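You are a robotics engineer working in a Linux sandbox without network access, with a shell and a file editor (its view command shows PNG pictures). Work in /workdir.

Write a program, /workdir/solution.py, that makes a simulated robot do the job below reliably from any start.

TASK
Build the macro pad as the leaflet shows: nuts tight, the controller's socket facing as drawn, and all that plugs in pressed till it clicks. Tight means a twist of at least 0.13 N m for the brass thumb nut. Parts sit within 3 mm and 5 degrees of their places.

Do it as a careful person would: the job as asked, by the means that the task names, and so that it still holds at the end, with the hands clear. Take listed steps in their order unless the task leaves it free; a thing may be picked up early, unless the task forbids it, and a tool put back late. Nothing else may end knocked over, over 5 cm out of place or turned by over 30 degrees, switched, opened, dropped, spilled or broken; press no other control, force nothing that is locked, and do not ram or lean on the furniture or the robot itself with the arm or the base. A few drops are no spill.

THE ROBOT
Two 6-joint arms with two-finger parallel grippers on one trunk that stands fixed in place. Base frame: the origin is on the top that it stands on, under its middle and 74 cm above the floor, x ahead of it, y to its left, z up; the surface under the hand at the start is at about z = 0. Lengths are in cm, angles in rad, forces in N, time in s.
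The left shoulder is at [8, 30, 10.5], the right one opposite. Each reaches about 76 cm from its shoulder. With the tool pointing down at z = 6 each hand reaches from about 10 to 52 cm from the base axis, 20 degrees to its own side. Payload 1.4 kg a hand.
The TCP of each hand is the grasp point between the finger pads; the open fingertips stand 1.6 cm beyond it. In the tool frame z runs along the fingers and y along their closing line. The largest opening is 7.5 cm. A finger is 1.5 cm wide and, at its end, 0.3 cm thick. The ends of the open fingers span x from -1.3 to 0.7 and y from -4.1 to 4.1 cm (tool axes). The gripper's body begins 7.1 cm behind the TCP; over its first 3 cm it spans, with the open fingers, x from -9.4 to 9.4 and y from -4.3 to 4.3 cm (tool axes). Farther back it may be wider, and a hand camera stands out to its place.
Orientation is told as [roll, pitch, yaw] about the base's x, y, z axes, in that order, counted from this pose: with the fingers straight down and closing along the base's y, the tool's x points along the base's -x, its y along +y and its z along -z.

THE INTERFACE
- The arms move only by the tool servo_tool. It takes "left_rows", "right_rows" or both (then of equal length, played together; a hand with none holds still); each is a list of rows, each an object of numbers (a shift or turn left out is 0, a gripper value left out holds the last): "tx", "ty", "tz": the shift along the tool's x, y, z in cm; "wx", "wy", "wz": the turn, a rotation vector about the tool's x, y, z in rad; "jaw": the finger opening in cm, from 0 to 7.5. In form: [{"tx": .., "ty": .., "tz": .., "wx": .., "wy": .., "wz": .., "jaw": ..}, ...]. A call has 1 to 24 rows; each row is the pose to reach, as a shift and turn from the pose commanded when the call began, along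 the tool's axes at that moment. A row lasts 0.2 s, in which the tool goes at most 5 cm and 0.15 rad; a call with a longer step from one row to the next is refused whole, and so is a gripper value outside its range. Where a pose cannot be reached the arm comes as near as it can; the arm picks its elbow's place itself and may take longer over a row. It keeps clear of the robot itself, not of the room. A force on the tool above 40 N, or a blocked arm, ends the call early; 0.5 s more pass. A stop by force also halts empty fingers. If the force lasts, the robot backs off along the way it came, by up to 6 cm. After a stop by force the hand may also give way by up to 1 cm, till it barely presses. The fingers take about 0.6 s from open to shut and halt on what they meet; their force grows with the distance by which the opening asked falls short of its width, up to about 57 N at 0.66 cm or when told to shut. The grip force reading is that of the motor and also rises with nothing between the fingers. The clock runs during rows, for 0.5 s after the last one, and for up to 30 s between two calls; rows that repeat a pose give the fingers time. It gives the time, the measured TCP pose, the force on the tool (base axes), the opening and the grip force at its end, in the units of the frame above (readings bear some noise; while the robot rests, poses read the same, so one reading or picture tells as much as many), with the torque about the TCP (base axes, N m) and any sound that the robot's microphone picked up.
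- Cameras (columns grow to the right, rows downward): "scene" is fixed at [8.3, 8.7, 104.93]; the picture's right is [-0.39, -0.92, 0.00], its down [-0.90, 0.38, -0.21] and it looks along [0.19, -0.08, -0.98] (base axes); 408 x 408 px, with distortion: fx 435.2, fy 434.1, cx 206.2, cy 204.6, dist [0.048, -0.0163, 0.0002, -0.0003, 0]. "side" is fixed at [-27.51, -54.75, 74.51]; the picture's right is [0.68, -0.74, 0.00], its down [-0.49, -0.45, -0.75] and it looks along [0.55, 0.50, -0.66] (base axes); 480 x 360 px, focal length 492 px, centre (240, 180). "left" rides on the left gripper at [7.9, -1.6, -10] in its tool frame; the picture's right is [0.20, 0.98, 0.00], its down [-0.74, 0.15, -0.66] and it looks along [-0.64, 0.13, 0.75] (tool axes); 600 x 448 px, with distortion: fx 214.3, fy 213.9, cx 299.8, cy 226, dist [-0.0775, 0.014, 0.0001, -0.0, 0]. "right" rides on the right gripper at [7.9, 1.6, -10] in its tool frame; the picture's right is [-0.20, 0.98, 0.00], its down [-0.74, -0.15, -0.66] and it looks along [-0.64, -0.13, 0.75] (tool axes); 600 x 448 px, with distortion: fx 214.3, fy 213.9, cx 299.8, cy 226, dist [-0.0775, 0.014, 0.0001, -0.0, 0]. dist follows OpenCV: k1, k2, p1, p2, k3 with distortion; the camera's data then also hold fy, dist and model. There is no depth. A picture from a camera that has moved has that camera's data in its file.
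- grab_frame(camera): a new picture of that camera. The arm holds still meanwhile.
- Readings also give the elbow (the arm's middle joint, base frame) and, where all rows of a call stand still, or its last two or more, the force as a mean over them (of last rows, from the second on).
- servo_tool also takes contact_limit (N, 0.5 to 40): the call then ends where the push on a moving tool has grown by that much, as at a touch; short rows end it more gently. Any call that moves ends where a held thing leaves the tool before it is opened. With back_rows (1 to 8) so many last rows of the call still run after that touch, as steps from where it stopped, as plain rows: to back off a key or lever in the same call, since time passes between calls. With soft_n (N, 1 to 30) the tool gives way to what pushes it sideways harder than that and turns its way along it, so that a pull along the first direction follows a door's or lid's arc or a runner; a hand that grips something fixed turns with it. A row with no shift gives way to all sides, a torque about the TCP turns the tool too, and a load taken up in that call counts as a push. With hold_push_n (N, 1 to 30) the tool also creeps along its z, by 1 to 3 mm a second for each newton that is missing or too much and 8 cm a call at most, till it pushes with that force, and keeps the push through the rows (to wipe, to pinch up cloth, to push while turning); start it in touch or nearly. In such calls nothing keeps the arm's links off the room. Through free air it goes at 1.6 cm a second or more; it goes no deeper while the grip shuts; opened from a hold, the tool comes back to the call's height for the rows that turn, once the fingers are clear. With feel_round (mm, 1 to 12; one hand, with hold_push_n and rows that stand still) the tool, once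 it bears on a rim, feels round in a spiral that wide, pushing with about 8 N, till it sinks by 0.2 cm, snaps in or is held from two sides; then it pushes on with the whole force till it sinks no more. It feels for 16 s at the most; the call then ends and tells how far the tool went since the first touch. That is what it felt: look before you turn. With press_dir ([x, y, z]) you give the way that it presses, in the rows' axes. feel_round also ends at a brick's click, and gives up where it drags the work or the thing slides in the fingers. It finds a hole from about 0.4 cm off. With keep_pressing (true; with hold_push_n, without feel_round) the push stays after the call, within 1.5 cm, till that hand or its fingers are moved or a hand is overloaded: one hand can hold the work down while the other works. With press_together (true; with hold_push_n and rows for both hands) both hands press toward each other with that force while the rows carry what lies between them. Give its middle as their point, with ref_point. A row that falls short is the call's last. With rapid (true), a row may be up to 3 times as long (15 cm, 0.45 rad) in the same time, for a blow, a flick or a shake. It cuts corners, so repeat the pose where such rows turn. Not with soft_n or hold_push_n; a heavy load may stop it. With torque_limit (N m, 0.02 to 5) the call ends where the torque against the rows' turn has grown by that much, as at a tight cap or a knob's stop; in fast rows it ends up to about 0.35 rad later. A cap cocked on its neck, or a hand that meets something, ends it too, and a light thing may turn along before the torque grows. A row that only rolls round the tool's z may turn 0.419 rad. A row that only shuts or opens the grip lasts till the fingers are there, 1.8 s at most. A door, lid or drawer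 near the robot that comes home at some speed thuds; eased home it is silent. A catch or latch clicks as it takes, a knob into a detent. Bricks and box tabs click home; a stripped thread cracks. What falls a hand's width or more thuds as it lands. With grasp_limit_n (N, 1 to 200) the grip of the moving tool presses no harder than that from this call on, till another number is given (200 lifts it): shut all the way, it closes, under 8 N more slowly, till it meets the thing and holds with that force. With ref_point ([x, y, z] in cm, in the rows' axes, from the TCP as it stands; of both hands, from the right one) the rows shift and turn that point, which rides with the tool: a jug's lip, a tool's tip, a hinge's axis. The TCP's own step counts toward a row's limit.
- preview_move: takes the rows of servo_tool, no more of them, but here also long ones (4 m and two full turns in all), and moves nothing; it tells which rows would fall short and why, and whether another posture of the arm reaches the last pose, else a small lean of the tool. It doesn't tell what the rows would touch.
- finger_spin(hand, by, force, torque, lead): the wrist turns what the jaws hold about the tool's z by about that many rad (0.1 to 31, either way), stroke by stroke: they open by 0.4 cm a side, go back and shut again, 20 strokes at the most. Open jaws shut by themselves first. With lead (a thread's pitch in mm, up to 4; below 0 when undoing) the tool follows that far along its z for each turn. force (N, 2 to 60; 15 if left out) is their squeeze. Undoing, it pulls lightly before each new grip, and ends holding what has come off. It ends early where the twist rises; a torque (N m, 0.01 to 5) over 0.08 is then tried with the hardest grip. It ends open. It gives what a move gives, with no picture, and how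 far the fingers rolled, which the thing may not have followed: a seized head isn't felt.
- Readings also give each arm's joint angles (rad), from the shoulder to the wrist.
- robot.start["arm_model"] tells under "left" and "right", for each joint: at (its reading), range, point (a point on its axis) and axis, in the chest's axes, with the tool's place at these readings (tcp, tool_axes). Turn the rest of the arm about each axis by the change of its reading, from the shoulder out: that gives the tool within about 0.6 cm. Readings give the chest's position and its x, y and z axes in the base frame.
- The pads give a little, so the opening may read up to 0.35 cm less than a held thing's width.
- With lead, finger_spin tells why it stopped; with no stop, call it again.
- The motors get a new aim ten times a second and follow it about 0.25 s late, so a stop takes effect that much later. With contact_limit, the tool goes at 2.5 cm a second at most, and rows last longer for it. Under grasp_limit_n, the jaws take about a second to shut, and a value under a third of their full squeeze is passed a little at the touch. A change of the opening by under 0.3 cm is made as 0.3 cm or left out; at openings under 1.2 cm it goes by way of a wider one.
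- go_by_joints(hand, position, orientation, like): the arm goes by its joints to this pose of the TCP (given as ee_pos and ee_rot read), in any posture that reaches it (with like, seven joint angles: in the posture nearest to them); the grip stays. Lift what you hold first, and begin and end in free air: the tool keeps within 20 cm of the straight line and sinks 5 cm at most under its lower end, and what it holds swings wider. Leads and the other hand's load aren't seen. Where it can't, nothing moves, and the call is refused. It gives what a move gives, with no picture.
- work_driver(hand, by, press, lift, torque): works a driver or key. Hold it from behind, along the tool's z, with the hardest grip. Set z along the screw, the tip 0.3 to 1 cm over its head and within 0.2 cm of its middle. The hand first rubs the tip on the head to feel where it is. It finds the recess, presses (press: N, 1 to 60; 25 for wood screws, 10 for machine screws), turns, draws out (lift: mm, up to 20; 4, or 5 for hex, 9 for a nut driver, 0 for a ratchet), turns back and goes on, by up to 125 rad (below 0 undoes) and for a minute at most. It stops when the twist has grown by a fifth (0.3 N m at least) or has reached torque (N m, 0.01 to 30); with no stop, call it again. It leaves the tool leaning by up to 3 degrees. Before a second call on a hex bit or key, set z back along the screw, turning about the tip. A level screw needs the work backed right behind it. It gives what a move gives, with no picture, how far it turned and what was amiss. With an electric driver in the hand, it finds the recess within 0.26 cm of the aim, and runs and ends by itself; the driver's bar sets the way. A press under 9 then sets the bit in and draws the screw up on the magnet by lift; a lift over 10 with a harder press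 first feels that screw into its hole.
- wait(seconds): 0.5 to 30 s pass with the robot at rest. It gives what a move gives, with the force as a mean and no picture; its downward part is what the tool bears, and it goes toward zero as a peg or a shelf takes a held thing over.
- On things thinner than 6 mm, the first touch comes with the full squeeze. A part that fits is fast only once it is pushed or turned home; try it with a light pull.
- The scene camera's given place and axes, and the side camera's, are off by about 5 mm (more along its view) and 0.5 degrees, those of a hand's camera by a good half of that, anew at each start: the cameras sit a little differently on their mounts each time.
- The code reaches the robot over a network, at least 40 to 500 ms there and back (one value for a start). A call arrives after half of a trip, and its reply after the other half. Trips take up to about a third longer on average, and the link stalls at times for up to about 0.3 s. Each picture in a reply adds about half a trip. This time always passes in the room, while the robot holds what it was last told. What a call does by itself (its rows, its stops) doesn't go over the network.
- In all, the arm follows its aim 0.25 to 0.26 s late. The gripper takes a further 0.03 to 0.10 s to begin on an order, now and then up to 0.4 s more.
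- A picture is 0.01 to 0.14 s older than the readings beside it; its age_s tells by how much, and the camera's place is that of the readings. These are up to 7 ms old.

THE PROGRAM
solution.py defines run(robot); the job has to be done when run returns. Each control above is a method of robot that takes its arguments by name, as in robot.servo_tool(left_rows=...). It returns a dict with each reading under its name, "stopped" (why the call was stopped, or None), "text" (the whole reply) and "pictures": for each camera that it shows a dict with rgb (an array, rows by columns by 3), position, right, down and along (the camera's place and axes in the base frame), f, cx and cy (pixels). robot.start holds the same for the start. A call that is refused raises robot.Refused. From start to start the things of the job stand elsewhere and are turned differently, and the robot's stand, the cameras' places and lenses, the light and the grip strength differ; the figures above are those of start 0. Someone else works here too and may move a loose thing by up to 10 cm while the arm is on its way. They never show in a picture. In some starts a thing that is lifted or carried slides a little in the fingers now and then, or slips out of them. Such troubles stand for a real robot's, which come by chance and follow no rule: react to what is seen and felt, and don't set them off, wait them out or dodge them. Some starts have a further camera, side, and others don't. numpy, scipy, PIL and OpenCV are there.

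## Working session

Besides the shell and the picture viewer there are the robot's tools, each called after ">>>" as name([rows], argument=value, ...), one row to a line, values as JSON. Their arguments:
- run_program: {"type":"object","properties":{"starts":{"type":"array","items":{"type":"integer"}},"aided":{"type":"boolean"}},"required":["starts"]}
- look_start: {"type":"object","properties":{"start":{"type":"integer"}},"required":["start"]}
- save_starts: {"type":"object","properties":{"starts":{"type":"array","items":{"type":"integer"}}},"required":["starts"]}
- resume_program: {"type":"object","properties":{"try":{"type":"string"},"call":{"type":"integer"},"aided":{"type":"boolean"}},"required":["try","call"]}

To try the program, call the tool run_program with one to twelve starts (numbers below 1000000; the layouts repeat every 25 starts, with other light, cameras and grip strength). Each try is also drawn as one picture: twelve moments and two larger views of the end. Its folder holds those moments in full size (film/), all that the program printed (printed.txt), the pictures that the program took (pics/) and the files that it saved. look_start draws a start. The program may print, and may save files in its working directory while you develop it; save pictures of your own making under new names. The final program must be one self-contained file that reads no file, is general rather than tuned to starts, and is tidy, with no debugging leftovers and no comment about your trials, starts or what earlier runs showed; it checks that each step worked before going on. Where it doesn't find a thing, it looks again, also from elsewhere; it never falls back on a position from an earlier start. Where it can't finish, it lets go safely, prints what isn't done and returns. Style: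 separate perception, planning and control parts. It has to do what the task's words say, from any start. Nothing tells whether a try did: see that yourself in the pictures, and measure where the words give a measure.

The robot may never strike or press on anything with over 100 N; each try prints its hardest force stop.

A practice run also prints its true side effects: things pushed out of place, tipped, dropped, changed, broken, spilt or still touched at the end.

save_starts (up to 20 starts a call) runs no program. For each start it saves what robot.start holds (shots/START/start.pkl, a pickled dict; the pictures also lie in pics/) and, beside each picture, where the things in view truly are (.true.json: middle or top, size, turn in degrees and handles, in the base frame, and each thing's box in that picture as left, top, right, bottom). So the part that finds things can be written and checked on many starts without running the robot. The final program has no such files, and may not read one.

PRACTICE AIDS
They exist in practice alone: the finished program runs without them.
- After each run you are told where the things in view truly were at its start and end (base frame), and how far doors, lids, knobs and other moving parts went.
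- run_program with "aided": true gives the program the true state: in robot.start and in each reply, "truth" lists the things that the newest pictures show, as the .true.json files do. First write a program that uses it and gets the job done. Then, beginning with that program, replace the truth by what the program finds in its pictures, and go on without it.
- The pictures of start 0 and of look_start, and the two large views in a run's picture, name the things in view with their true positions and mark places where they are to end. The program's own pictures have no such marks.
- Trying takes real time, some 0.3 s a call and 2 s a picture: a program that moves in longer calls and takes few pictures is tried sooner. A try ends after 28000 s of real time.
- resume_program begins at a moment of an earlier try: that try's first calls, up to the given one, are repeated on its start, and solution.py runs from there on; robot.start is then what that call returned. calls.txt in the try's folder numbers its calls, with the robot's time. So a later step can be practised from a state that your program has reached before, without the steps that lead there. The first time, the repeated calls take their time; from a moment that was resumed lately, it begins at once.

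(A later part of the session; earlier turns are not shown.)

```bash
cd /workdir; cat src/34_atlas.py src/40_scene.py
```

```text
# ================================================================ perception: the arms' errors

TIE_HEIGHT = 1.0
VIEW_NOISE = np.array([0.04] * 3 + [0.0025] * 3)      # what the arm's model leaves open in any one view


def tie_points(views):
    """Corners that two views both show: (view, other view, pixels in the one, pixels in the other)."""
    grid, half, reach = Grid(0.2, (-4, 50), (-90, 50)), 10, 18
    points, maps = grid.points(TIE_HEIGHT), []
    for view in views:
        pixels = view.project(points)
        clear = view.shows(pixels, 3) & (view.sharpness(points) > 3.5)
        flat = np.clip(sample(view.rgb, pixels), 0, 255).astype(np.uint8) * clear[..., None]
        clear = cv2.erode(clear.astype(np.uint8), np.ones((2 * half + 1,) * 2), borderValue=0)
        strength = sum(cv2.cornerMinEigenVal(np.ascontiguousarray(flat[..., c]), 7) for c in range(3)) * clear
        peaks = np.argwhere((strength == cv2.dilate(strength, np.ones((15, 15)))) & (strength > 1.5e-3))
        maps.append((flat, clear, peaks))
        view.forget()
    ties = []
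    for i, j in itertools.combinations(range(len(views)), 2):
        (flat, _, peaks), (other, clear, _), pairs = maps[i], maps[j], []
        for row, column in peaks[clear[tuple(peaks.T)] > 0]:
            top, left = max(row - half - reach, 0), max(column - half - reach, 0)
            patch = flat[row - half:row + half + 1, column - half:column + half + 1]
            score = cv2.matchTemplate(other[top:row + half + reach + 1, left:column + half + reach + 1],
                                      patch, cv2.TM_CCOEFF_NORMED)
            _, best, _, at = cv2.minMaxLoc(score)
            if best > 0.7 and cv2.circle(score, at, 6, -1, -1).max() < best - 0.08:
                pairs.append([(column, row), (left + at[0] + half, top + at[1] + half)])
        if pairs:
            places = np.insert(grid.place(pairs), 2, TIE_HEIGHT, -1)
            ties.append((views[i], views[j], views[i].project(places[:, 0]), views[j].project(places[:, 1])))
    return ties


class Landmark:
    """A plate that stays where it is while views are taken of it."""

    def __init__(self, frame, rest_heights=()):
        self.frame, self.rest_heights, self.sightings = frame, rest_heights, []


class Atlas:
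    """Finds the arms' errors, and the landmarks' poses with them, from what the views agree on."""

    def __init__(self, bodies):
        self.bodies, self.views, self.landmarks = bodies, [], []
        self.size = len(Body.SPREAD)

    def _span(self, view):
        first = self.bodies.index(view.body) * self.size
        return slice(first, first + self.size)

    def _step(self, curvature, slope):
        """Adds what is known of the errors beforehand, and moves them to where all agrees best."""
        count = len(self.bodies) * self.size
        firmness = np.tile(Body.SPREAD ** -2, len(self.bodies))
        curvature[np.arange(count), np.arange(count)] += firmness
        slope[:count] += firmness * np.concatenate([body.errors for body in self.bodies])
        for index, body in enumerate(self.bodies):      # straight ahead of an arm, its readings are out by millimetres only
            span, ahead = slice(index * self.size, (index + 1) * self.size), np.r_[body.chain.foot + [34, 0], 12]
            effect = (adjoint(shifted(*-ahead)) @ body.error_twists(tool_pose(ahead)))[:3]
            curvature[span, span] += effect.T @ effect / 0.5 ** 2
            slope[span] += effect.T @ (body.hand(tool_pose(ahead))[:3, 3] - ahead) / 0.5 ** 2
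        step = -np.linalg.solve(curvature, slope)
        for body, change in zip(self.bodies, step[:count].reshape(-1, self.size)):
            body.errors += change
        for view in self.views:
            view.update()
        return step[count:]

    def settle_ties(self, ties):
        """A first calibration, to a few millimetres."""
        count = len(self.bodies) * self.size
        for scale in (2.0, 1.2, 0.8, 0.5, 0.35, 0.25, 0.2):
            twists = {id(view): view.body.error_twists(view.reading) for view in self.views}
            curvature, slope = np.zeros((count, count)), np.zeros(count)
            for first, second, *pixels in ties:
                gap, parallax, effect = 0, 0, np.zeros((len(pixels[0]), 2, count))
                for view, seen, sign in zip((first, second), pixels, (1, -1)):
                    spot = view.on_plane(seen, TIE_HEIGHT)
                    lean = (spot - view.camera[:3, 3])[:, :2] / (TIE_HEIGHT - view.camera[2, 3])
                    twist = twists[id(view)]
                    moved = twist[:3] + np.cross(twist[3:].T, spot[:, None]).transpose(0, 2, 1)
                    effect[:, :, self._span(view)] += sign * (moved[:, :2] - lean[:, :, None] * moved[:, 2:])
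                    gap, parallax = gap + sign * spot[:, :2], parallax + sign * lean
                firm = np.linalg.inv(scale ** 2 * np.eye(2) + 0.6 ** 2 * parallax[:, :, None] * parallax[:, None])
                firm /= 1 + np.einsum("ni,nij,nj->n", gap, firm, gap)[:, None, None]
                curvature += np.einsum("nia,nib->ab", effect, firm @ effect, optimize=True)
                slope += np.einsum("nia,nij,nj->a", effect, firm, gap)
            self._step(curvature, slope)

    def settle(self, rounds=3):
        """The fine calibration, from the plates' outlines."""
        count = len(self.bodies) * self.size
        total = count + 6 * len(self.landmarks)
        twists = {id(view): view.body.error_twists(view.reading) for view in self.views}
        for _ in range(rounds):
            curvature, slope = np.zeros((total, total)), np.zeros(total)
            for index, mark in enumerate(self.landmarks):
                own = slice(count + 6 * index, count + 6 * index + 6)
                into_mark = adjoint(inverse(mark.frame))
                for sighting in mark.sightings:
                    firm, pull = sighting.linearised(mark.frame)
                    span, effect = self._span(sighting.view), -into_mark @ twists[id(sighting.view)]
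                    curvature[own, own] += firm
                    curvature[own, span] += firm @ effect
                    curvature[span, own] += effect.T @ firm
                    curvature[span, span] += effect.T @ firm @ effect
                    slope[own] += pull
                    slope[span] += effect.T @ pull
                firm, pull = resting(mark.frame, mark.rest_heights)
                curvature[own, own] += firm
                slope[own] += pull
            for mark, step in zip(self.landmarks, self._step(curvature, slope).reshape(-1, 6)):
                mark.frame = mark.frame @ twisted(step)


def resting(frame, heights):
    """Curvature and slope that draw a plate that is nearly level to the nearest height at which it can rest."""
    gap = np.zeros(6)
    spread = np.array([3.0, 3.0, 3.0, 0.5, 0.5, 0.5])
    if len(heights) and tilt_of(frame) < 0.06:
        lean = frame[:3, :3].T @ UP
        gap[2:5] = min((frame[2, 3] - height for height in heights), key=abs), lean[1], -lean[0]
        spread[2:5] = 0.03, 0.004, 0.002
    firm = np.diag(1 / (spread ** 2 + gap ** 2))
    return firm, firm @ gap


# ================================================================ perception: the whole table

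ON_PAD = np.array([0.2, 0.2, 0.05, 0.003, 0.003, 0.01])      # how far the pad may be from where it was last seen


def table_end(views):
    """The y at which the table ends on the right, as far as the right hand has seen it."""
    grid = Grid(1.0, (0, 48), (-110, -28))
    rgb, worth = mosaic([view for view in views if view.body.side == "right"], grid, 0.0)
    seen = worth > 0.8
    share = (table_like(tones(rgb)) & seen).sum(0) / np.maximum(seen.sum(0), 8)
    bare = np.convolve(share, np.ones(3) / 3, "same") < 0.15
    return float(grid.y[0, np.nonzero(bare[:-1])[0].max(initial=0)] + 2)


def lies_at(frame, place):
    """Whether a plate seen at this pose lies flat at that place."""
    gap = twist_of(inverse(place) @ frame)
    return norm(gap[:2]) < 0.4 and gap[2] < 0.3 and norm(gap[3:]) < 0.04


class Scene:
    """All that the views have told about the table."""

    def __init__(self, bodies):
        self.atlas = Atlas(bodies)
        self.views = []              # those that tell where the table is bare
        self.marks = {}              # plate: Landmark, for the plates that lie open to view
        self.finds = []              # what looks like loose small parts
        self.last_seen = {}          # thing: pose, for things that are lost
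        self.refuted = collections.defaultdict(list)      # plate: poses at which a close look did not show it
        self.top = None              # the pad's highest layer so far
        self.pad_in_top = None       # the pad's frame, whose origin is the middle of its foot, in that layer's
        self.table_end = -40.0       # y of the table's right edge; other furniture stands beyond it
        self.kit_end = 40.0          # y beyond which things belong to another job
        self.leaflets = np.array([(47.0, y) for y in range(-100, 60, 2)])      # points along the leaflets' feet

    @property
    def pad(self):
        return levelled(self.marks[self.top].frame @ self.pad_in_top, 0)

    def in_kit(self, x, y, slack=0.0):
        return (x > -3) & (x < 62) & (y > self.table_end) & (y < self.kit_end + slack)

    def calibrate(self, views):
        """Finds the arms' errors and the plates in the views of a first survey."""
        self.views, self.atlas.views = list(views), list(views)
        for body in self.atlas.bodies:
            body.mount = shifted(*camera_shift([view for view in views if view.body is body])) @ body.mount
        for view in views:
            view.update()
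            view.mask_robot()
        self.atlas.settle_ties(tie_points(views))
        self.table_end = table_end(views)
        for _ in range(2):
            for plate in (TOP_FRAME, SWITCH_PLATE, BOARD, SPACER, CORK, BASE):
                if plate not in self.marks or not self.marks[plate].sightings:
                    self.marks.pop(plate, None)
                    self.find_plate(plate, views)
                if plate is TOP_FRAME and plate in self.marks:
                    self.kit_end = self.marks[plate].frame[1, 3] + 14
            for plate, mark in self.marks.items():
                sightings = [Sighting(view, plate, mark.frame, 0.3) for view in best_views(views, mark.frame, 12)]
                mark.sightings = [sighting for sighting in sightings if sighting.good]
            self.atlas.settle(4)
        self.take_stock(views)

    def take_stock(self, views):
        """Finds the small parts and the leaflets in the views of a whole survey."""
        self.views, self.finds = list(views), []
        self.find_parts(PARTS, views)
        grid = Grid(1.0, (43, 64), (self.table_end + 2, 50))
        points = grid.points(0.3)
        blocked = (~self.vacant(points) & (self.heights(points, 1.0) == 0)).astype(np.uint8)
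        blocked = cv2.morphologyEx(blocked, cv2.MORPH_CLOSE, np.ones((3, 3)))
        blocked = cv2.morphologyEx(blocked, cv2.MORPH_OPEN, np.ones((9, 15)))
        blocked[-1] = 1
        self.leaflets = np.c_[grid.x[blocked.argmax(0), 0] - 1.0, grid.y[0]]

    def find_plate(self, plate, views, slack=0.0):
        known = [(other, mark.frame) for other, mark in self.marks.items()]
        frame = find_plate(views, plate, lambda x, y: self.in_kit(x, y, slack) & (x < 54), known, self.refuted[plate],
                           plate in self.last_seen)
        if frame is not None:
            self.note(plate, turned_like(plate, frame, self.last_seen[plate]) if plate in self.last_seen else frame)

    def find_parts(self, parts, views, near=None):
        def allowed(x, y):
            return self.in_kit(x, y) if near is None else self.in_kit(x, y, 10) & (np.hypot(x - near[0, 3], y - near[1, 3]) < 14)

        for view in views:
            self.mask_pad(view)
        fresh = find_parts(views, sorted({part.shades[0] for part in parts} | ({"black"} if DISPLAY in parts else set())), allowed)
        self.finds = fresh + [old for old in self.finds if all(distance(old.frame, new.frame) > 1.4 for new in fresh)]

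    def search(self, thing, views, near):
        """Looks for a lost thing in these views, near a place or everywhere."""
        if thing in LAYERS:
            self.find_plate(thing, views, 10.0)
        else:
            self.find_parts((thing,), views, near)

    def note(self, plate, frame):
        """Takes a plate as a landmark from now on."""
        heights = (plate.thickness,) if plate is BASE else (plate.thickness, STICK_TOP + plate.thickness)
        self.marks[plate] = Landmark(frame, (LAYER_TOP[plate],) if plate is self.top else heights)
        self.atlas.landmarks.append(self.marks[plate])

    def note_top(self, plate, frame, pad):
        """Takes a plate as the pad's highest layer."""
        self.marks.pop(self.top, None)
        self.top, self.pad_in_top = plate, inverse(levelled(frame, LAYER_TOP[plate])) @ pad
        self.note(plate, frame)

    def note_laid(self, plate, frame, pad, view):
        """Takes a plate as the pad's highest layer if the view shows it at this pose; False if it does not."""
        sighting = Sighting(view, plate, frame, 0.3)
        if not sighting.good or not lies_at(sighting.frame, frame):
            return False
        seen = levelled(sighting.frame, frame[2, 3])
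        self.note_top(plate, seen, blend(pad, seen @ inverse(frame) @ pad, 0.5))
        return True

    def expect(self, thing, frame):
        """Notes that a thing has been put at this pose."""
        if thing in LAYERS:
            self.note(thing, frame)
        else:
            self.finds.append(Find(thing, 1.0, frame))

    def lose(self, thing, frame):
        """Forgets that a thing is at this pose."""
        self.last_seen[thing] = frame
        self.marks.pop(thing, None)
        self.finds = [find for find in self.finds if find.part is not thing or distance(find.frame, frame) > 1.4]

    def whereabouts(self, thing):
        """A thing's pose; None if it is not known."""
        if thing in LAYERS:
            return self.marks[thing].frame if thing in self.marks else None
        finds = [find for find in self.finds if find.part is thing]
        return max(finds, key=lambda find: find.score).frame if finds else None

    def confirm(self, thing, frame, view):
        """A thing's pose as a close view shows it; None if it is not where it was thought to be."""
        if thing in LAYERS:
            sighting = Sighting(view, thing, frame, 0.3)
            if sighting.good and (thing.turns > 1 or facing([view], thing, sighting.frame) > -0.15):
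                return sighting.frame
            self.refuted[thing].append(frame)
            self.lose(thing, frame)
            return None
        self.lose(thing, frame)
        self.find_parts((thing,), [view], frame)
        near = [turned_like(thing, find.frame, frame) for find in self.finds if find.part is thing]
        return next((seen for seen in near if norm(twist_of(inverse(frame) @ seen) * [1, 1, 1, 4, 4, 4]) < 1.0), None)

    def add(self, view):
        """Takes in a new view."""
        self.views.append(view)
        self.atlas.views.append(view)
        for plate, mark in self.marks.items():
            if best_views([view], mark.frame, 1):
                sighting = Sighting(view, plate, mark.frame, 0.2)
                if sighting.good:
                    mark.sightings.append(sighting)
        self.atlas.settle(1)
        for old in self.atlas.views[-20:-1]:
            old.forget()
        for old in self.atlas.views[:-20]:
            old.retire()

    def pad_in(self, view):
        """The pad's frame as a view shows it, and whether it shows that well; None if the pad is not where it was."""
        frame = self.marks[self.top].frame
        fit = Fit([view], self.top, frame, ON_PAD, (6, 4, 3, 2, 2))
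        if fit.refuted:
            self.lose(self.top, frame)
            return None, False
        if fit.good and norm(twist_of(inverse(frame) @ fit.frame) * [1, 1, 0, 0, 0, 8]) > 0.3:
            self.note(self.top, fit.frame)
        return levelled(fit.frame, fit.frame[2, 3]) @ self.pad_in_top, fit.good

    def mask_pad(self, view):
        if self.top in self.marks:
            view.mask_solid(carry(self.pad, np.vstack([slab(HALF_LENGTH + 0.2, HALF_WIDTH + 0.2, 0, LAYER_TOP[self.top]),
                                                       slab(POST_U + 1, 1.5, PAD_TOP)])))

    def things(self):
        """Each thing whose pose is known, with that pose."""
        best = {part: sorted((find for find in self.finds if find.part is part), key=lambda find: -find.score) for part in PARTS}
        return ([(plate, mark.frame) for plate, mark in self.marks.items()]
                + [(part, find.frame) for part, finds in best.items() for find in finds[:2 if part is NUT else 1]])

    def heights(self, points, margin, but=()):
        """How high the known things, but for these, reach within a margin of these points."""
        tops = np.zeros(points.shape[:-1])
        for thing, frame in self.things():
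            if thing not in but:
                inside, above = over(thing, frame, points, margin)
                if inside.any():
                    tops = np.maximum(tops, inside * (self._pad_heights(points, margin) if thing is self.top else
                                                      points[..., 2] - above + thing.relief(carry(inverse(frame), points), margin)))
        return tops

    def _pad_heights(self, points, margin):
        local = carry(inverse(self.pad), points)
        tops = [LAYER_TOP[plate] + plate.relief(local, margin) for plate in LAYERS[:LAYERS.index(self.top) + 1]]
        return np.max(tops + [PAD_TOP * (np.abs(local[..., 1]) < 1.8 + margin) * (self.top is TOP_FRAME)], 0)

    def lying_on(self, plate):
        """The loose plate that lies on this one, if there is any."""
        points = carry(self.marks[plate].frame, [(u, v, 0) for u in np.linspace(-9.8, 9.8, 21) for v in (-2.6, 0, 2.6)])
        for other, mark in self.marks.items():
            inside, above = over(other, mark.frame, points, 0.0)
            if other not in (plate, self.top) and inside.any() and np.median(above[inside]) < 0:
                return other
        return None

    def vacant(self, points):
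        """Whether some view sees bare table through each of these points."""
        return np.any([view.ground_at(points) == BARE for view in self.views], 0)

    def occupied(self, points, thing, frame):
        """Whether some view sees something through each of these points that is not this thing."""
        seen = np.zeros(points.shape[:-1], bool)
        levels = np.linspace(0, frame[2, 3] + thing.relief(np.zeros(3), 20.0), 4)
        for view in self.views:
            eye = view.camera[:3, 3]
            own = [over(thing, frame, eye + (points - eye) * (level - eye[2]) / (points[..., 2:] - eye[2]), 0.3)[0] for level in levels]
            seen |= (view.ground_at(points) == TAKEN) & ~np.any(own, 0)
        return seen
```

```bash
cd /workdir; cat src/60_arm.py src/65_handler.py
```

```text
# ================================================================ control: one arm

ROW_KEYS = ("tx", "ty", "tz", "wx", "wy", "wz")


class Trouble(Exception):
    """A step did not work."""


class NoWay(Trouble):
    """A hand can't get to a pose."""


class Arm:
    """One arm, moved to true poses of its hand."""

    def __init__(self, robot, side):
        self.robot, self.side = robot, side
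        self.body = Body(side, robot.start)
        self.other = None
        self.thing = self.grasp = self.held = None      # what it holds, how, and that thing's pose in the hand's frame
        self.clicks = 0                                 # how many were heard during its moves, less the pops that undo one
        self.fell_short = False                         # whether its last move ended at a row that was out of reach
        self.table_colour = TABLE_RGB
        self._note(robot.start)

    def _note(self, reply):
        self.reading, self.opening = read_pose(reply, self.side), reply[self.side + "_width"]
        self.squeeze = reply[self.side + "_finger_force"]

    @property
    def hand(self):
        return self.body.hand(self.reading)

    @property
    def load(self):
        return carry_balls(self.held, self.thing.balls) if self.thing else NO_LOAD

    def grips(self):
        """Whether the fingers stand as far apart as they do on the thing of its grasp."""
        return abs(self.opening - self.grasp.width) < 0.25

    def balls(self):
        joints = self.body.joints(self.reading)
        return np.vstack([self.body.arm_balls(joints), self.body.hand_balls(joints),
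                          carry_balls(self.hand, finger_balls(self.opening))])

    def view_of(self, picture):
        balls = np.vstack([self.body.arm_balls(self.body.joints(self.reading)), self.other.balls(), MAST])
        view = View(picture, self.body, self.reading, self.opening, balls, self.table_colour)
        self.table_colour = view.table
        return view

    def look(self):
        return self.view_of(self.robot.grab_frame(camera=self.side)["pictures"][self.side])

    def play(self, rows, **options):
        """Plays rows; True if a limit on the torque ended them."""
        try:
            reply = self.robot.servo_tool(**{self.side + "_rows": rows}, **options)
        except self.robot.Refused as refusal:
            raise Trouble(f"a move was refused: {refusal}")
        self._note(reply)
        self.fell_short = "out of reach" in reply["text"]
        heard = " ".join(line for line in reply["text"].splitlines() if "heard" in line)
        self.clicks += heard.count("snap") + heard.count("click") - heard.count("pop")
        if self.thing and not self.grips():
            raise Trouble(f"the {self.thing.name} has slipped")
        if "leant" in reply["text"]:
            raise Trouble("the arm has met something")
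        if reply["stopped"] and not ("torque_limit" in options and "torque" in reply["stopped"]):
            raise Trouble(reply["stopped"])
        return bool(reply["stopped"])

    def _row(self, reading, jaw):
        row = dict(zip(ROW_KEYS, twist_of(inverse(self.reading) @ reading).tolist()))
        return row if jaw is None else dict(row, jaw=float(jaw))

    def follow(self, hands, jaw=None, stride=4.2, **options):
        """Moves the hand through these poses; the fingers go to the jaw once it has reached the first."""
        steps, last = [], self.reading
        for index, goal in enumerate(map(self.body.reading_for, hands)):
            gap = twist_of(inverse(last) @ goal)
            count = math.ceil(max(norm(gap[:3]) / stride, norm(gap[3:]) / 0.146, 0.5))
            steps += [(blend(last, goal, (i + 1) / count), jaw if index else None) for i in range(count)]
            last = goal
        shortfalls = 0
        while steps:
            gap = twist_of(inverse(self.reading) @ steps[0][0])
            count = math.ceil(max(norm(gap[:3]) / 4.9, norm(gap[3:]) / 0.148))
            steps[:0] = [(blend(self.reading, steps[0][0], i / count), None) for i in range(1, count)]
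            count = next((i for i, (step, _) in enumerate(steps[:24]) if norm(turn_vector(inverse(self.reading) @ step)) > 3.0), 24)
            self.play([self._row(*step) for step in steps[:count]], **options)
            misses = [norm(twist_of(inverse(self.reading) @ step) * [1, 1, 1, 5, 5, 5]) for step, _ in steps[:count]]
            reached = np.argmin(misses) if self.fell_short else len(misses) - 1
            steps, shortfalls = steps[reached + 1:], shortfalls + self.fell_short
            if misses[reached] > 4.5 or shortfalls > 12:
                raise Trouble("the arm did not get there")

    def miss(self, hand, lever=3.0):
        """How far the hand is from a pose, counting a turn by what it does at the lever's end."""
        gap = twist_of(inverse(self.hand) @ hand)
        return math.hypot(norm(gap[:3]), lever * norm(gap[3:]))

    def settle(self, hand, within=0.12, lever=3.0, tries=3):
        """Corrects the hand's pose till it is near enough."""
        for _ in range(tries):
            if self.miss(hand, lever) > within:
                self.follow([hand], stride=1.5)

    def set_jaw(self, opening, **options):
        self.play([{"jaw": float(opening)}], **options)

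    def press(self, force, twist=0.0):
        """Goes straight down till the hand pushes with this force, twisting to and fro meanwhile."""
        rows = [{"wz": twist * way} for way in (0, 1, 1, -1, -1, 0)] if twist else [{}] * 4
        self.play(rows, hold_push_n=force, press_dir=(-self.hand[2, :3]).tolist())

    def nudge(self, shifts):
        """Shifts the hand's aim, one row for each shift (base axes, all from the present aim)."""
        self.play([dict(zip(ROW_KEYS, (self.hand[:3, :3].T @ shift).tolist())) for shift in np.array(shifts, float)])

    def twirl(self, place, yaw, jaw, step, **options):
        """Sets the fingers, then turns the upright hand at a place to a yaw; True if a limit on the torque ended that."""
        start = hand_yaw(self.hand)
        turn = wrapped(yaw - start)
        hands = [tool_pose(place, start + turn * share) for share in np.linspace(0, 1, math.ceil(abs(turn) / step) + 1)[1:]]
        pause = [] if jaw is None else [{"jaw": jaw}] * 3
        return self.play(pause + [self._row(self.body.reading_for(hand), None) for hand in hands], **options)


# ================================================================ control: finding, taking and carrying

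GENTLE = 7.0     # N with which the fingers first meet a small part
HOVER = 6.5      # the grasp point's height for a close look at a small part


class Handler:
    """Finds things, takes them and puts them down."""

    def __init__(self, robot):
        self.right, self.left = self.arms = Arm(robot, "right"), Arm(robot, "left")
        self.right.other, self.left.other = self.left, self.right
        self.scene = Scene([arm.body for arm in self.arms])
        self.room = Room(self.scene)
        self.planner = Planner(self.room, [arm.body for arm in self.arms])
        self.first_views = [arm.view_of(robot.start["pictures"][arm.side]) for arm in self.arms]
        self.lens = self.first_views[0].lens
        self.tours = itertools.count()

    def arm_with(self, body):
        return next(arm for arm in self.arms if arm.body is body)

    def travel(self, arm, goal, jaw=None):
        way = route(self.room, arm.body, arm.hand, goal, max(arm.opening, jaw or 0), arm.load, arm.other.balls())
        if way is None:
            raise NoWay("there is no clear way")
        arm.follow(way, jaw, stride=2.4 if arm.thing in PARTS else 4.2)

    def park(self, arm):
        hand = self.room.parking(arm.body)
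        if arm.miss(hand) > 4:
            self.travel(arm, hand, WIDE_OPEN)

    def look(self, arm):
        """A new view, from which the scene and the pose of what the hand holds are brought up to date."""
        view = arm.look()
        if arm.thing:
            seen = in_hand(view, arm.thing, view.hand @ arm.held)
            view.shows_load = seen is not None
            if view.shows_load:
                arm.held = inverse(view.hand) @ seen
            view.mask_solid(carry(view.hand @ arm.held, arm.thing.corners))
        self.scene.add(view)
        return view

    def tour(self, look, near=None, views=()):
        """Views of the kit's part of the table, or of what is near a place, taken with both hands in turn."""
        survey, views = Survey(self.room, self.lens, next(self.tours), near), list(views)
        for view in views:
            survey.add(view)
        for arm, most in ((self.left, 5), (self.right, 11)):
            if survey.concerns(arm.body):
                if arm is self.right or not views:
                    self.park(arm.other)
                for _ in range(most):
                    way = survey.next_way(arm.body, arm.hand, arm.other.balls())
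                    if way is None:
                        break
                    arm.follow(way, WIDE_OPEN)
                    views.append(look(arm))
                    survey.add(views[-1])
        return views

    def survey(self):
        """The first look round, which also calibrates the arms."""
        def look(arm):
            views.append(arm.look())
            self.scene.table_end = table_end(views) + doubt
            return views[-1]

        views, doubt = list(self.first_views), 2.5
        self.scene.table_end = table_end(views) + doubt
        self.scene.calibrate(self.tour(look, views=views))

    def locate(self, thing):
        """A thing's pose; if that is not known, the thing is sought, first near where it was."""
        scene, near = self.scene, self.scene.last_seen.get(thing)
        if scene.whereabouts(thing) is None and near is not None:
            scene.search(thing, scene.views[-1:], near)
            if scene.whereabouts(thing) is None:
                scene.search(thing, self.tour(self.look, near), near)
        if scene.whereabouts(thing) is None:
            scene.search(thing, self.tour(self.look), None)
        if scene.whereabouts(thing) is None:
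            raise Trouble(f"the {thing.name} is not to be seen")
        return scene.whereabouts(thing)

    def close_on(self, arm, thing, frame, grasp, rise):
        """Brings the open fingers down round a thing from a little above it and shuts them; gives its pose in the hand."""
        hand, near = (frame @ shifted(z=height) @ grasp.hand for height in (0, rise))
        arm.follow([near], stride=2.0)
        arm.settle(near, 0.1)
        if arm.miss(near) > 0.5:
            raise Trouble(f"the hand does not get to the {thing.name}")
        if abs(arm.opening - grasp.opening) > 0.3:
            arm.set_jaw(grasp.opening)
        arm.grasp = grasp
        arm.follow([hand], stride=0.7)
        for allowed in (1.0, 0.45, 0.45):
            if arm.hand[2, 3] > hand[2, 3] + allowed:
                raise Trouble(f"something beside the {thing.name} is in the fingers' way")
            arm.settle(hand, 0.12 if grasp.touching else 0.09, tries=1)
        if grasp.touching:
            arm.press(2)
        if GENTLE and thing in PARTS:
            arm.set_jaw(0, grasp_limit_n=GENTLE)
        arm.set_jaw(0, grasp_limit_n=grasp.force)
        if not arm.grips():
            raise Trouble(f"the fingers have missed the {thing.name}")
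        held = inverse(grasp.hand)
        held[[0, 2], 3] = (inverse(arm.hand) @ frame)[[0, 2], 3]
        return held

    def take(self, thing, frame, move):
        """Takes a thing as a move says; gives the arm, or None if the thing is not as the move supposed."""
        arm, grasp = self.arm_with(move.body), move.grasp
        self.park(arm.other)
        hand, opening = frame @ grasp.hand, grasp.first.opening
        try:
            self.travel(arm, self.room.above(arm.body, hand, CRUISE if thing in LAYERS else HOVER, opening), opening)
        except NoWay:
            self.planner.tried += [hand, hand]
            return None
        frame = self.scene.confirm(thing, frame, self.look(arm))
        if frame is None:
            return None
        self.planner.tried.append(frame @ grasp.hand)
        arm.grasp = grasp.first
        arm.follow([frame @ shifted(z=2.6) @ grasp.first.hand], stride=2.5)
        held = self.close_on(arm, thing, frame, grasp.first, 1.4)
        on_flange = grasp.fitting and thing in SWITCHES.values() and arm.opening > grasp.width + 0.06
        if grasp.first is not grasp or on_flange:
            frame = levelled(arm.hand @ held, 0.22 * on_flange)
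            arm.set_jaw(opening, grasp_limit_n=HARDEST)
            held = self.close_on(arm, thing, frame, grasp, 0.7)
        arm.thing, arm.held = thing, held
        self.scene.lose(thing, frame)
        arm.follow([shifted(z=height) @ arm.hand for height in (0.6, 1.6, 3.4)], stride=1.0)
        self.look(arm)
        return arm

    def let_go(self, arm):
        """Opens the fingers and draws the hand straight up."""
        grasp, arm.thing = arm.grasp, None
        if arm.opening < grasp.opening - 0.1 or arm.squeeze > 3:
            arm.set_jaw(min(max(grasp.opening, arm.opening + 0.5), WIDE_OPEN), grasp_limit_n=HARDEST)
        arm.grasp, clear = None, shifted(z=2.5) @ arm.hand
        arm.follow([clear, self.room.above(arm.body, clear, HOVER, arm.opening)], stride=2.0)

    def put_down(self, arm, place):
        thing, hand = arm.thing, place @ inverse(arm.held)
        self.planner.shunned.append(hand)
        self.travel(arm, shifted(z=3.5) @ hand)
        arm.settle(shifted(z=1.6) @ hand, 0.3, 9.0)
        arm.follow([shifted(z=0.3) @ hand], stride=0.7)
        arm.press(2)
        self.planner.shunned.pop()
        self.scene.expect(thing, levelled(arm.hand @ arm.held, place[2, 3]))
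        self.let_go(arm)

    def put_aside(self, thing, frame, move):
        if move is None:
            raise Trouble(f"there is no way to move the {thing.name}")
        arm = self.take(thing, frame, move)
        if arm:
            self.put_down(arm, move.target)

    def uncover(self, thing):
        """A thing's pose, once no loose plate lies on it."""
        for _ in range(4):
            frame, cover = self.locate(thing), self.scene.lying_on(thing) if thing in LAYERS else None
            if cover is None:
                return frame
            frame = self.uncover(cover)
            self.put_aside(cover, frame, self.planner.clearing(cover, frame))
        raise Trouble(f"the {thing.name} is covered")

    def fetch(self, thing, landings):
        """Takes a thing so that it can go to one of its landings, by way of the table if need be; gives arm and landing."""
        for _ in range(6):
            frame = self.uncover(thing)
            move, final = self.planner.next_move(thing, frame, landings)
            arm = self.take(thing, frame, move) if final else self.put_aside(thing, frame, move)
            if arm:
                return arm, move.target
        raise Trouble(f"the {thing.name} could not be taken")

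    def recover(self):
        """Leaves both hands empty and clear of the table, whatever they were doing."""
        for arm in self.arms:
            if arm.thing and arm.grips():
                frame, hold = arm.hand @ arm.held, copy.copy(arm.grasp)
                hold.hand = inverse(arm.held)
                move = self.planner.onto_table(arm.thing, frame, [Move(0, arm.body, hold, None)], lambda place: True)
                self.put_down(arm, move.target if move else self.scene.last_seen[arm.thing])
            elif arm.grasp:
                if arm.thing:
                    self.scene.last_seen[arm.thing] = arm.hand @ arm.held
                self.let_go(arm)
                self.look(arm)
```

```bash
cd /workdir; cat src/70_job.py
```

```text
# ================================================================ control: the job

TOUCH, FIRM = 4.0, 9.0               # N with which a part is set on its seat, and worked into its mouth
SINK = 0.5                           # how far below a seat's rim the hand aims, to rest on it as lightly
PLUG_FORCES = (14.0, 22.0, 30.0)
SPIN_JAW, NUT_TIPS = 1.4, 2.6        # the fingers' opening for running a nut down, and their ends' height meanwhile
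SNUG, TIGHT = 0.08, 0.21             # N m
ATTEMPTS = 5


class Fitter:
    """Feels a small part that an arm holds into its seat."""

    def __init__(self, handler, arm, seat, target):
        self.handler, self.arm, self.seat, self.target = handler, arm, seat, target
        self.pad, self.clicks = handler.scene.pad, arm.clicks
        self.heights = []      # at which the part has come to rest on the rim

    def offset(self):
        """Where the part is from its seat, in the pad's axes."""
        return carry(inverse(self.pad), (self.arm.hand @ self.arm.held)[:3, 3]) - self.seat.place

    def hand_at(self, across, height, yaw):
        return self.pad @ shifted(*across, height) @ self.target @ flat_pose(yaw=yaw) @ inverse(self.arm.held)

    def clicked(self):
        return self.arm.clicks > self.clicks

    def depth(self):
        """How far the part is below the rim."""
        return max(self.seat.rim, np.median(self.heights)) - self.offset()[2]

    def sunk(self):
        return self.clicked() or self.depth() > min(0.6 * self.seat.drop, 0.28)

    def touch_rim(self, across, yaw):
        """Sets the part down a little beside its seat, where its height is known, and so finds how it lies in the hand."""
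        arm, seat = self.arm, self.seat
        clear = PAD_TOP + 0.7 - seat.place[2]
        self.handler.travel(arm, self.hand_at(across, clear, yaw))
        self.pad = see_pad(self.handler.scene, self.handler.look(arm))
        arm.settle(self.hand_at(across, clear - 0.5, yaw), 0.12, 7.0)
        arm.follow([self.hand_at(across, seat.rim + 0.3, yaw)], stride=0.7)
        arm.press(TOUCH)
        self.pad = see_pad(self.handler.scene, self.handler.look(arm))
        error = self.offset()[2] - seat.rim
        if not (seat.drop > 0.5 and error < -0.35):
            ray = arm.held[:3, 3] - arm.body.camera_in_hand()[:3, 3]
            arm.held = shifted(*ray * error / ray[2]) @ arm.held
        self.heights = [seat.rim]

    def work_in(self):
        """Coaxes a part that has caught in its seat's mouth to sink."""
        if self.seat.part is KNOB:
            self.arm.nudge(list(disc(0.45, 0)[::3]) + [(0, 0, 0)])
        elif self.depth() > 0.07:
            self.arm.press(FIRM, twist=0.07)
            if not self.sunk():
                self.arm.press(TOUCH)

    def seek(self, search, hops):
        """Hops about the seat till the part sinks into it; False if it does not."""
        arm, lift = self.arm, 0.4 + min(self.seat.drop, 0.6)
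        aim, lags = np.zeros(2), []      # how far the hand's aim has been shifted, and how the part stood from that
        for _ in range(hops):
            if self.sunk():
                break
            search.missed(self.offset()[:2])
            lags.append(self.offset()[:2] - aim)
            shift = search.best() - np.mean(lags[1:][-3:] or lags, 0) - aim
            aim, across = aim + shift, self.pad[:2, :2] @ shift
            arm.nudge([(0, 0, SINK + lift)] + [(*across, z) for z in (SINK + lift, SINK + lift - 0.1, SINK, SINK / 2, 0, 0)])
            if self.depth() < 0.07:
                self.heights.append(self.offset()[2])
            if not self.sunk():
                self.work_in()
        return self.sunk()

    def press(self):
        """Presses ever harder till there is a click, and eases off."""
        for force in PLUG_FORCES:
            if not self.clicked():
                self.arm.press(force)
        self.arm.press(2)

    def press_home(self):
        """Presses the part till it clicks, and lets it go; False, with the part in the hand again, if it does not click.

        A part that is askew in the fingers jams or pops out again, so then it is pressed on its top.
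        """
        arm, part, grasp, frame = self.arm, self.seat.part, self.arm.grasp, levelled(self.arm.hand @ self.arm.held, 0)
        self.press()
        self.handler.let_go(arm)
        if not self.clicked():
            frame = shifted(z=self.seat.place[2] + self.seat.rim - self.seat.drop) @ frame
            above = tool_pose(carry(frame, [0, 0, part.top + FINGERTIP + 0.4]), yaw_of(frame) + grasp.yaw)
            arm.set_jaw(0.6)
            arm.settle(above, 0.08, tries=4)
            self.press()
            arm.follow([shifted(z=0.6) @ above])
        if not self.clicked():
            arm.thing, arm.held = part, self.handler.close_on(arm, part, frame, grasp, part.top + 0.3)
        return self.clicked()


def see_pad(scene, view, strictly=False):
    """The pad's frame as a view shows it; strictly, None unless the view shows it well."""
    pad, good = scene.pad_in(view)
    if pad is None:
        raise Trouble("the pad is not where it was")
    return pad if good or not strictly else None


class Builder:
    """The leaflet's steps."""

    def __init__(self, robot):
        self.handler = Handler(robot)
        self.scene, self.planner = self.handler.scene, self.handler.planner
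        self.finds = collections.defaultdict(list)      # layer: how far from their places its seats were found

    def steps(self):
        steps = [("look round", self.handler.survey, ()), ("set up the base", self.set_up_base, ())]
        steps += [(f"lay the {plate.name}", self.lay, (plate,)) for plate in LAYERS[1:]]
        steps.append(("look for the small parts", self.take_stock, ()))
        for which, seat in zip(("first", "second"), NUT_SEATS):
            steps += [(f"start the {which} nut", self.start_nut, (seat,)), (f"tighten the {which} nut", self.tighten, (seat,))]
        return steps + [(f"plug in the {seat.part.name}", self.plug, (seat,)) for seat in PLUG_SEATS]

    def pad(self):
        self.handler.locate(self.scene.top)
        return self.scene.pad

    def set_up_base(self):
        """Leaves the base where it stands if the hands can work there, and moves it if not."""
        for _ in range(4):
            base = self.handler.uncover(BASE)
            move = self.planner.resiting(base)
            if move is None:
                return self.scene.note_top(BASE, base, self.planner.pad_on(base))
            self.handler.put_aside(BASE, base, move)
            self.handler.look(self.handler.arm_with(move.body))
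        raise Trouble("there is no place for the base")

    def take_stock(self):
        self.scene.take_stock(self.handler.tour(self.handler.look))

    def look_past(self, arm, target):
        """The pad's frame, seen from beside it, since the plate in the hand would hide it."""
        hand = self.scene.pad @ target @ inverse(arm.held)
        for spot in self.planner.viewpoints(arm.body, self.handler.lens, arm.opening, arm.thing, arm.held, hand)[:3]:
            self.handler.travel(arm, spot)
            pad = see_pad(self.scene, self.handler.look(arm), strictly=True)
            if pad is not None:
                return pad
        self.scene.lose(self.scene.top, self.scene.marks[self.scene.top].frame)
        raise Trouble("the pad is not to be seen past the plate")

    def is_threaded(self, arm):
        """Whether a view shows both holes of the plate in the hand below the posts' tops."""
        view = self.handler.look(arm)
        holes = carry(view.hand @ arm.held, [(u, 0, -arm.thing.thickness) for u in (-POST_U, POST_U)])
        return view.shows_load and holes[:, 2].max() < POST_TOP - 0.35

    def thread(self, arm, target, across):
        """Lowers the plate in the hand over the posts; gives the pad's frame, or None if the plate stays on top of them."""
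        plate, pad = arm.thing, self.look_past(arm, target)
        hand = pad @ shifted(*across, POST_TOP - LAYER_TOP[plate] + plate.thickness) @ target @ inverse(arm.held)
        arm.follow([raised(arm.body, hand, 7.5), shifted(z=1.0) @ hand], stride=2.0)
        arm.settle(shifted(z=0.6) @ hand, 0.12, 9.0)
        arm.follow([shifted(z=-SINK) @ hand], stride=0.4)
        for turn in (1, -1):
            if arm.hand[2, 3] > hand[2, 3] - 0.25:
                arm.nudge(spiral(0.18, 0.45, 3 * turn))
        if arm.hand[2, 3] < hand[2, 3] - 0.15:
            arm.nudge([(0, 0, -0.2), (0, 0, -0.4)])
            for _ in range(2):
                if self.is_threaded(arm):
                    return pad
                arm.nudge(spiral(0.2, 0.5, 3))
        arm.follow([shifted(z=2.0) @ arm.hand], stride=1.0)
        return None

    def lower(self, plate):
        """Fetches a plate and lets it down over the posts; False if it is not seen to lie flat there."""
        arm, target = self.handler.fetch(plate, self.planner.stack_landings(plate, self.pad()))
        for across in ((0, 0), (0, 0), (0.2, 0), (-0.2, 0), (0, 0.2), (0, -0.2)):
            pad = self.thread(arm, target, across)
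            if pad is not None or norm(turn_vector(arm.grasp.hand @ arm.held)) > 0.2:
                break
        if pad is None:
            raise Trouble(f"the {plate.name} does not go over the posts")
        tips = carry(arm.hand, fingertips(arm.opening))[:, 2].min()
        room = min(tips - LAYER_TOP[self.scene.top], (arm.hand @ arm.held)[2, 3] - LAYER_TOP[plate]) - 0.1
        if room > 0.15:
            arm.follow([shifted(z=-room) @ arm.hand], stride=0.5)
        self.scene.last_seen[plate] = pad @ target
        self.handler.let_go(arm)
        return self.scene.note_laid(plate, pad @ target, pad, self.handler.look(arm))

    def lay(self, plate):
        pad, frame = self.pad(), self.handler.locate(plate)
        home = turned_like(plate, pad @ shifted(z=LAYER_TOP[plate]), frame)
        if lies_at(frame, home):
            self.scene.note_top(plate, frame, pad)
        elif not self.lower(plate):
            raise Trouble(f"the {plate.name} does not lie flat on the stack")

    def insert(self, seat, finish):
        """Brings a part into the mouth of its seat, and has the work finished from there."""
        arm, target = self.handler.fetch(seat.part, self.planner.seat_landings(seat, self.pad()))
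        fitter, finds = Fitter(self.handler, arm, seat, target), self.finds[seat.layer]
        middle = np.sum(finds + [(0, 0)], 0) / (len(finds) + 1)
        for side, yaw in ((1, 0.0), (-1, 0.035), (1, -0.035)):
            fitter.touch_rim(middle + [0, 0.35 * side], yaw)
            if fitter.seek(SeatSearch(middle), 14):
                found = fitter.offset()[:2]
                if finish(fitter):
                    return finds.append(found)
        raise Trouble(f"the {seat.part.name} does not go into its seat")

    def plug(self, seat):
        self.insert(seat, Fitter.press_home)

    def start_nut(self, seat):
        def screw_on(fitter):
            arm = fitter.arm
            low, _ = self.planner.stroke(arm.body, seat, fitter.pad)
            arm.press(TOUCH)
            arm.twirl(arm.hand[:3, 3], low, None, 0.14, hold_push_n=TOUCH)
            self.handler.let_go(arm)
            return True

        self.insert(seat, screw_on)

    def reach_nut(self, arm, seat, yaw):
        """Sets the open fingers round a nut on its post; gives the grasp point's place."""
        tips = [seat.place[0], 0, NUT_TIPS + FINGERTIP]
        self.handler.travel(arm, tool_pose(carry(self.scene.pad, tips) + 2.2 * UP, yaw), NUT_OPENING)
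        place = carry(see_pad(self.scene, self.handler.look(arm)), tips)
        arm.settle(tool_pose(place + 1.7 * UP, yaw), 0.15)
        arm.follow([tool_pose(place, yaw)], stride=0.7)
        return place

    def tighten(self, seat):
        """Runs a nut down in quick strokes, then pulls it tight in slow ones with the hardest grip."""
        pad = self.pad()
        arm = min(self.handler.arms, key=lambda arm: min(self.planner.approaches(arm.body, seat, pad), default=(math.inf,))[0]
                  + 0.02 * distance(arm.hand, pad))
        low, high = self.planner.stroke(arm.body, seat, pad)
        self.handler.park(arm.other)
        snug, pulls = False, 0
        for stroke in range(int(75 / (high - low))):
            if stroke % 6 == 0:
                place = self.reach_nut(arm, seat, high)
            arm.settle(tool_pose(place, high), tries=2)
            if snug:
                arm.set_jaw(0)
                snug = arm.twirl(arm.hand[:3, 3], high - 1.1, None, 0.05, torque_limit=TIGHT)
                pulls = pulls + 1 if snug else 0
            else:
                snug = arm.twirl(place, low, SPIN_JAW, 0.36, rapid=True, torque_limit=SNUG)
            arm.set_jaw(NUT_OPENING)
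            if pulls == 2:
                return arm.follow([shifted(z=2.5) @ arm.hand])
            arm.twirl(place, high, None, 0.36, rapid=True)
        raise Trouble("the nut does not get tight")

    def attempt(self, step, arguments):
        """Does a step, clearing up and trying again after a trouble; gives the last trouble if it never works."""
        trouble = None
        for _ in range(ATTEMPTS):
            try:
                self.handler.recover()
                step(*arguments)
                return None
            except Trouble as latest:
                trouble = latest
        return trouble

    def withdraw(self):
        for arm in self.handler.arms:
            self.handler.park(arm)


def run(robot):
    builder = Builder(robot)
    steps = builder.steps()
    for index, (name, step, arguments) in enumerate(steps):
        trouble = builder.attempt(step, arguments)
        if trouble:
            print(f"Could not {name}: {trouble}.")
            print("Not done:", "; ".join(name for name, _, _ in steps[index:]))
            break
    else:
        print("The macro pad is built.")
    trouble = builder.attempt(builder.withdraw, ())
    if trouble:
        print(f"Could not withdraw the hands: {trouble}.")
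```

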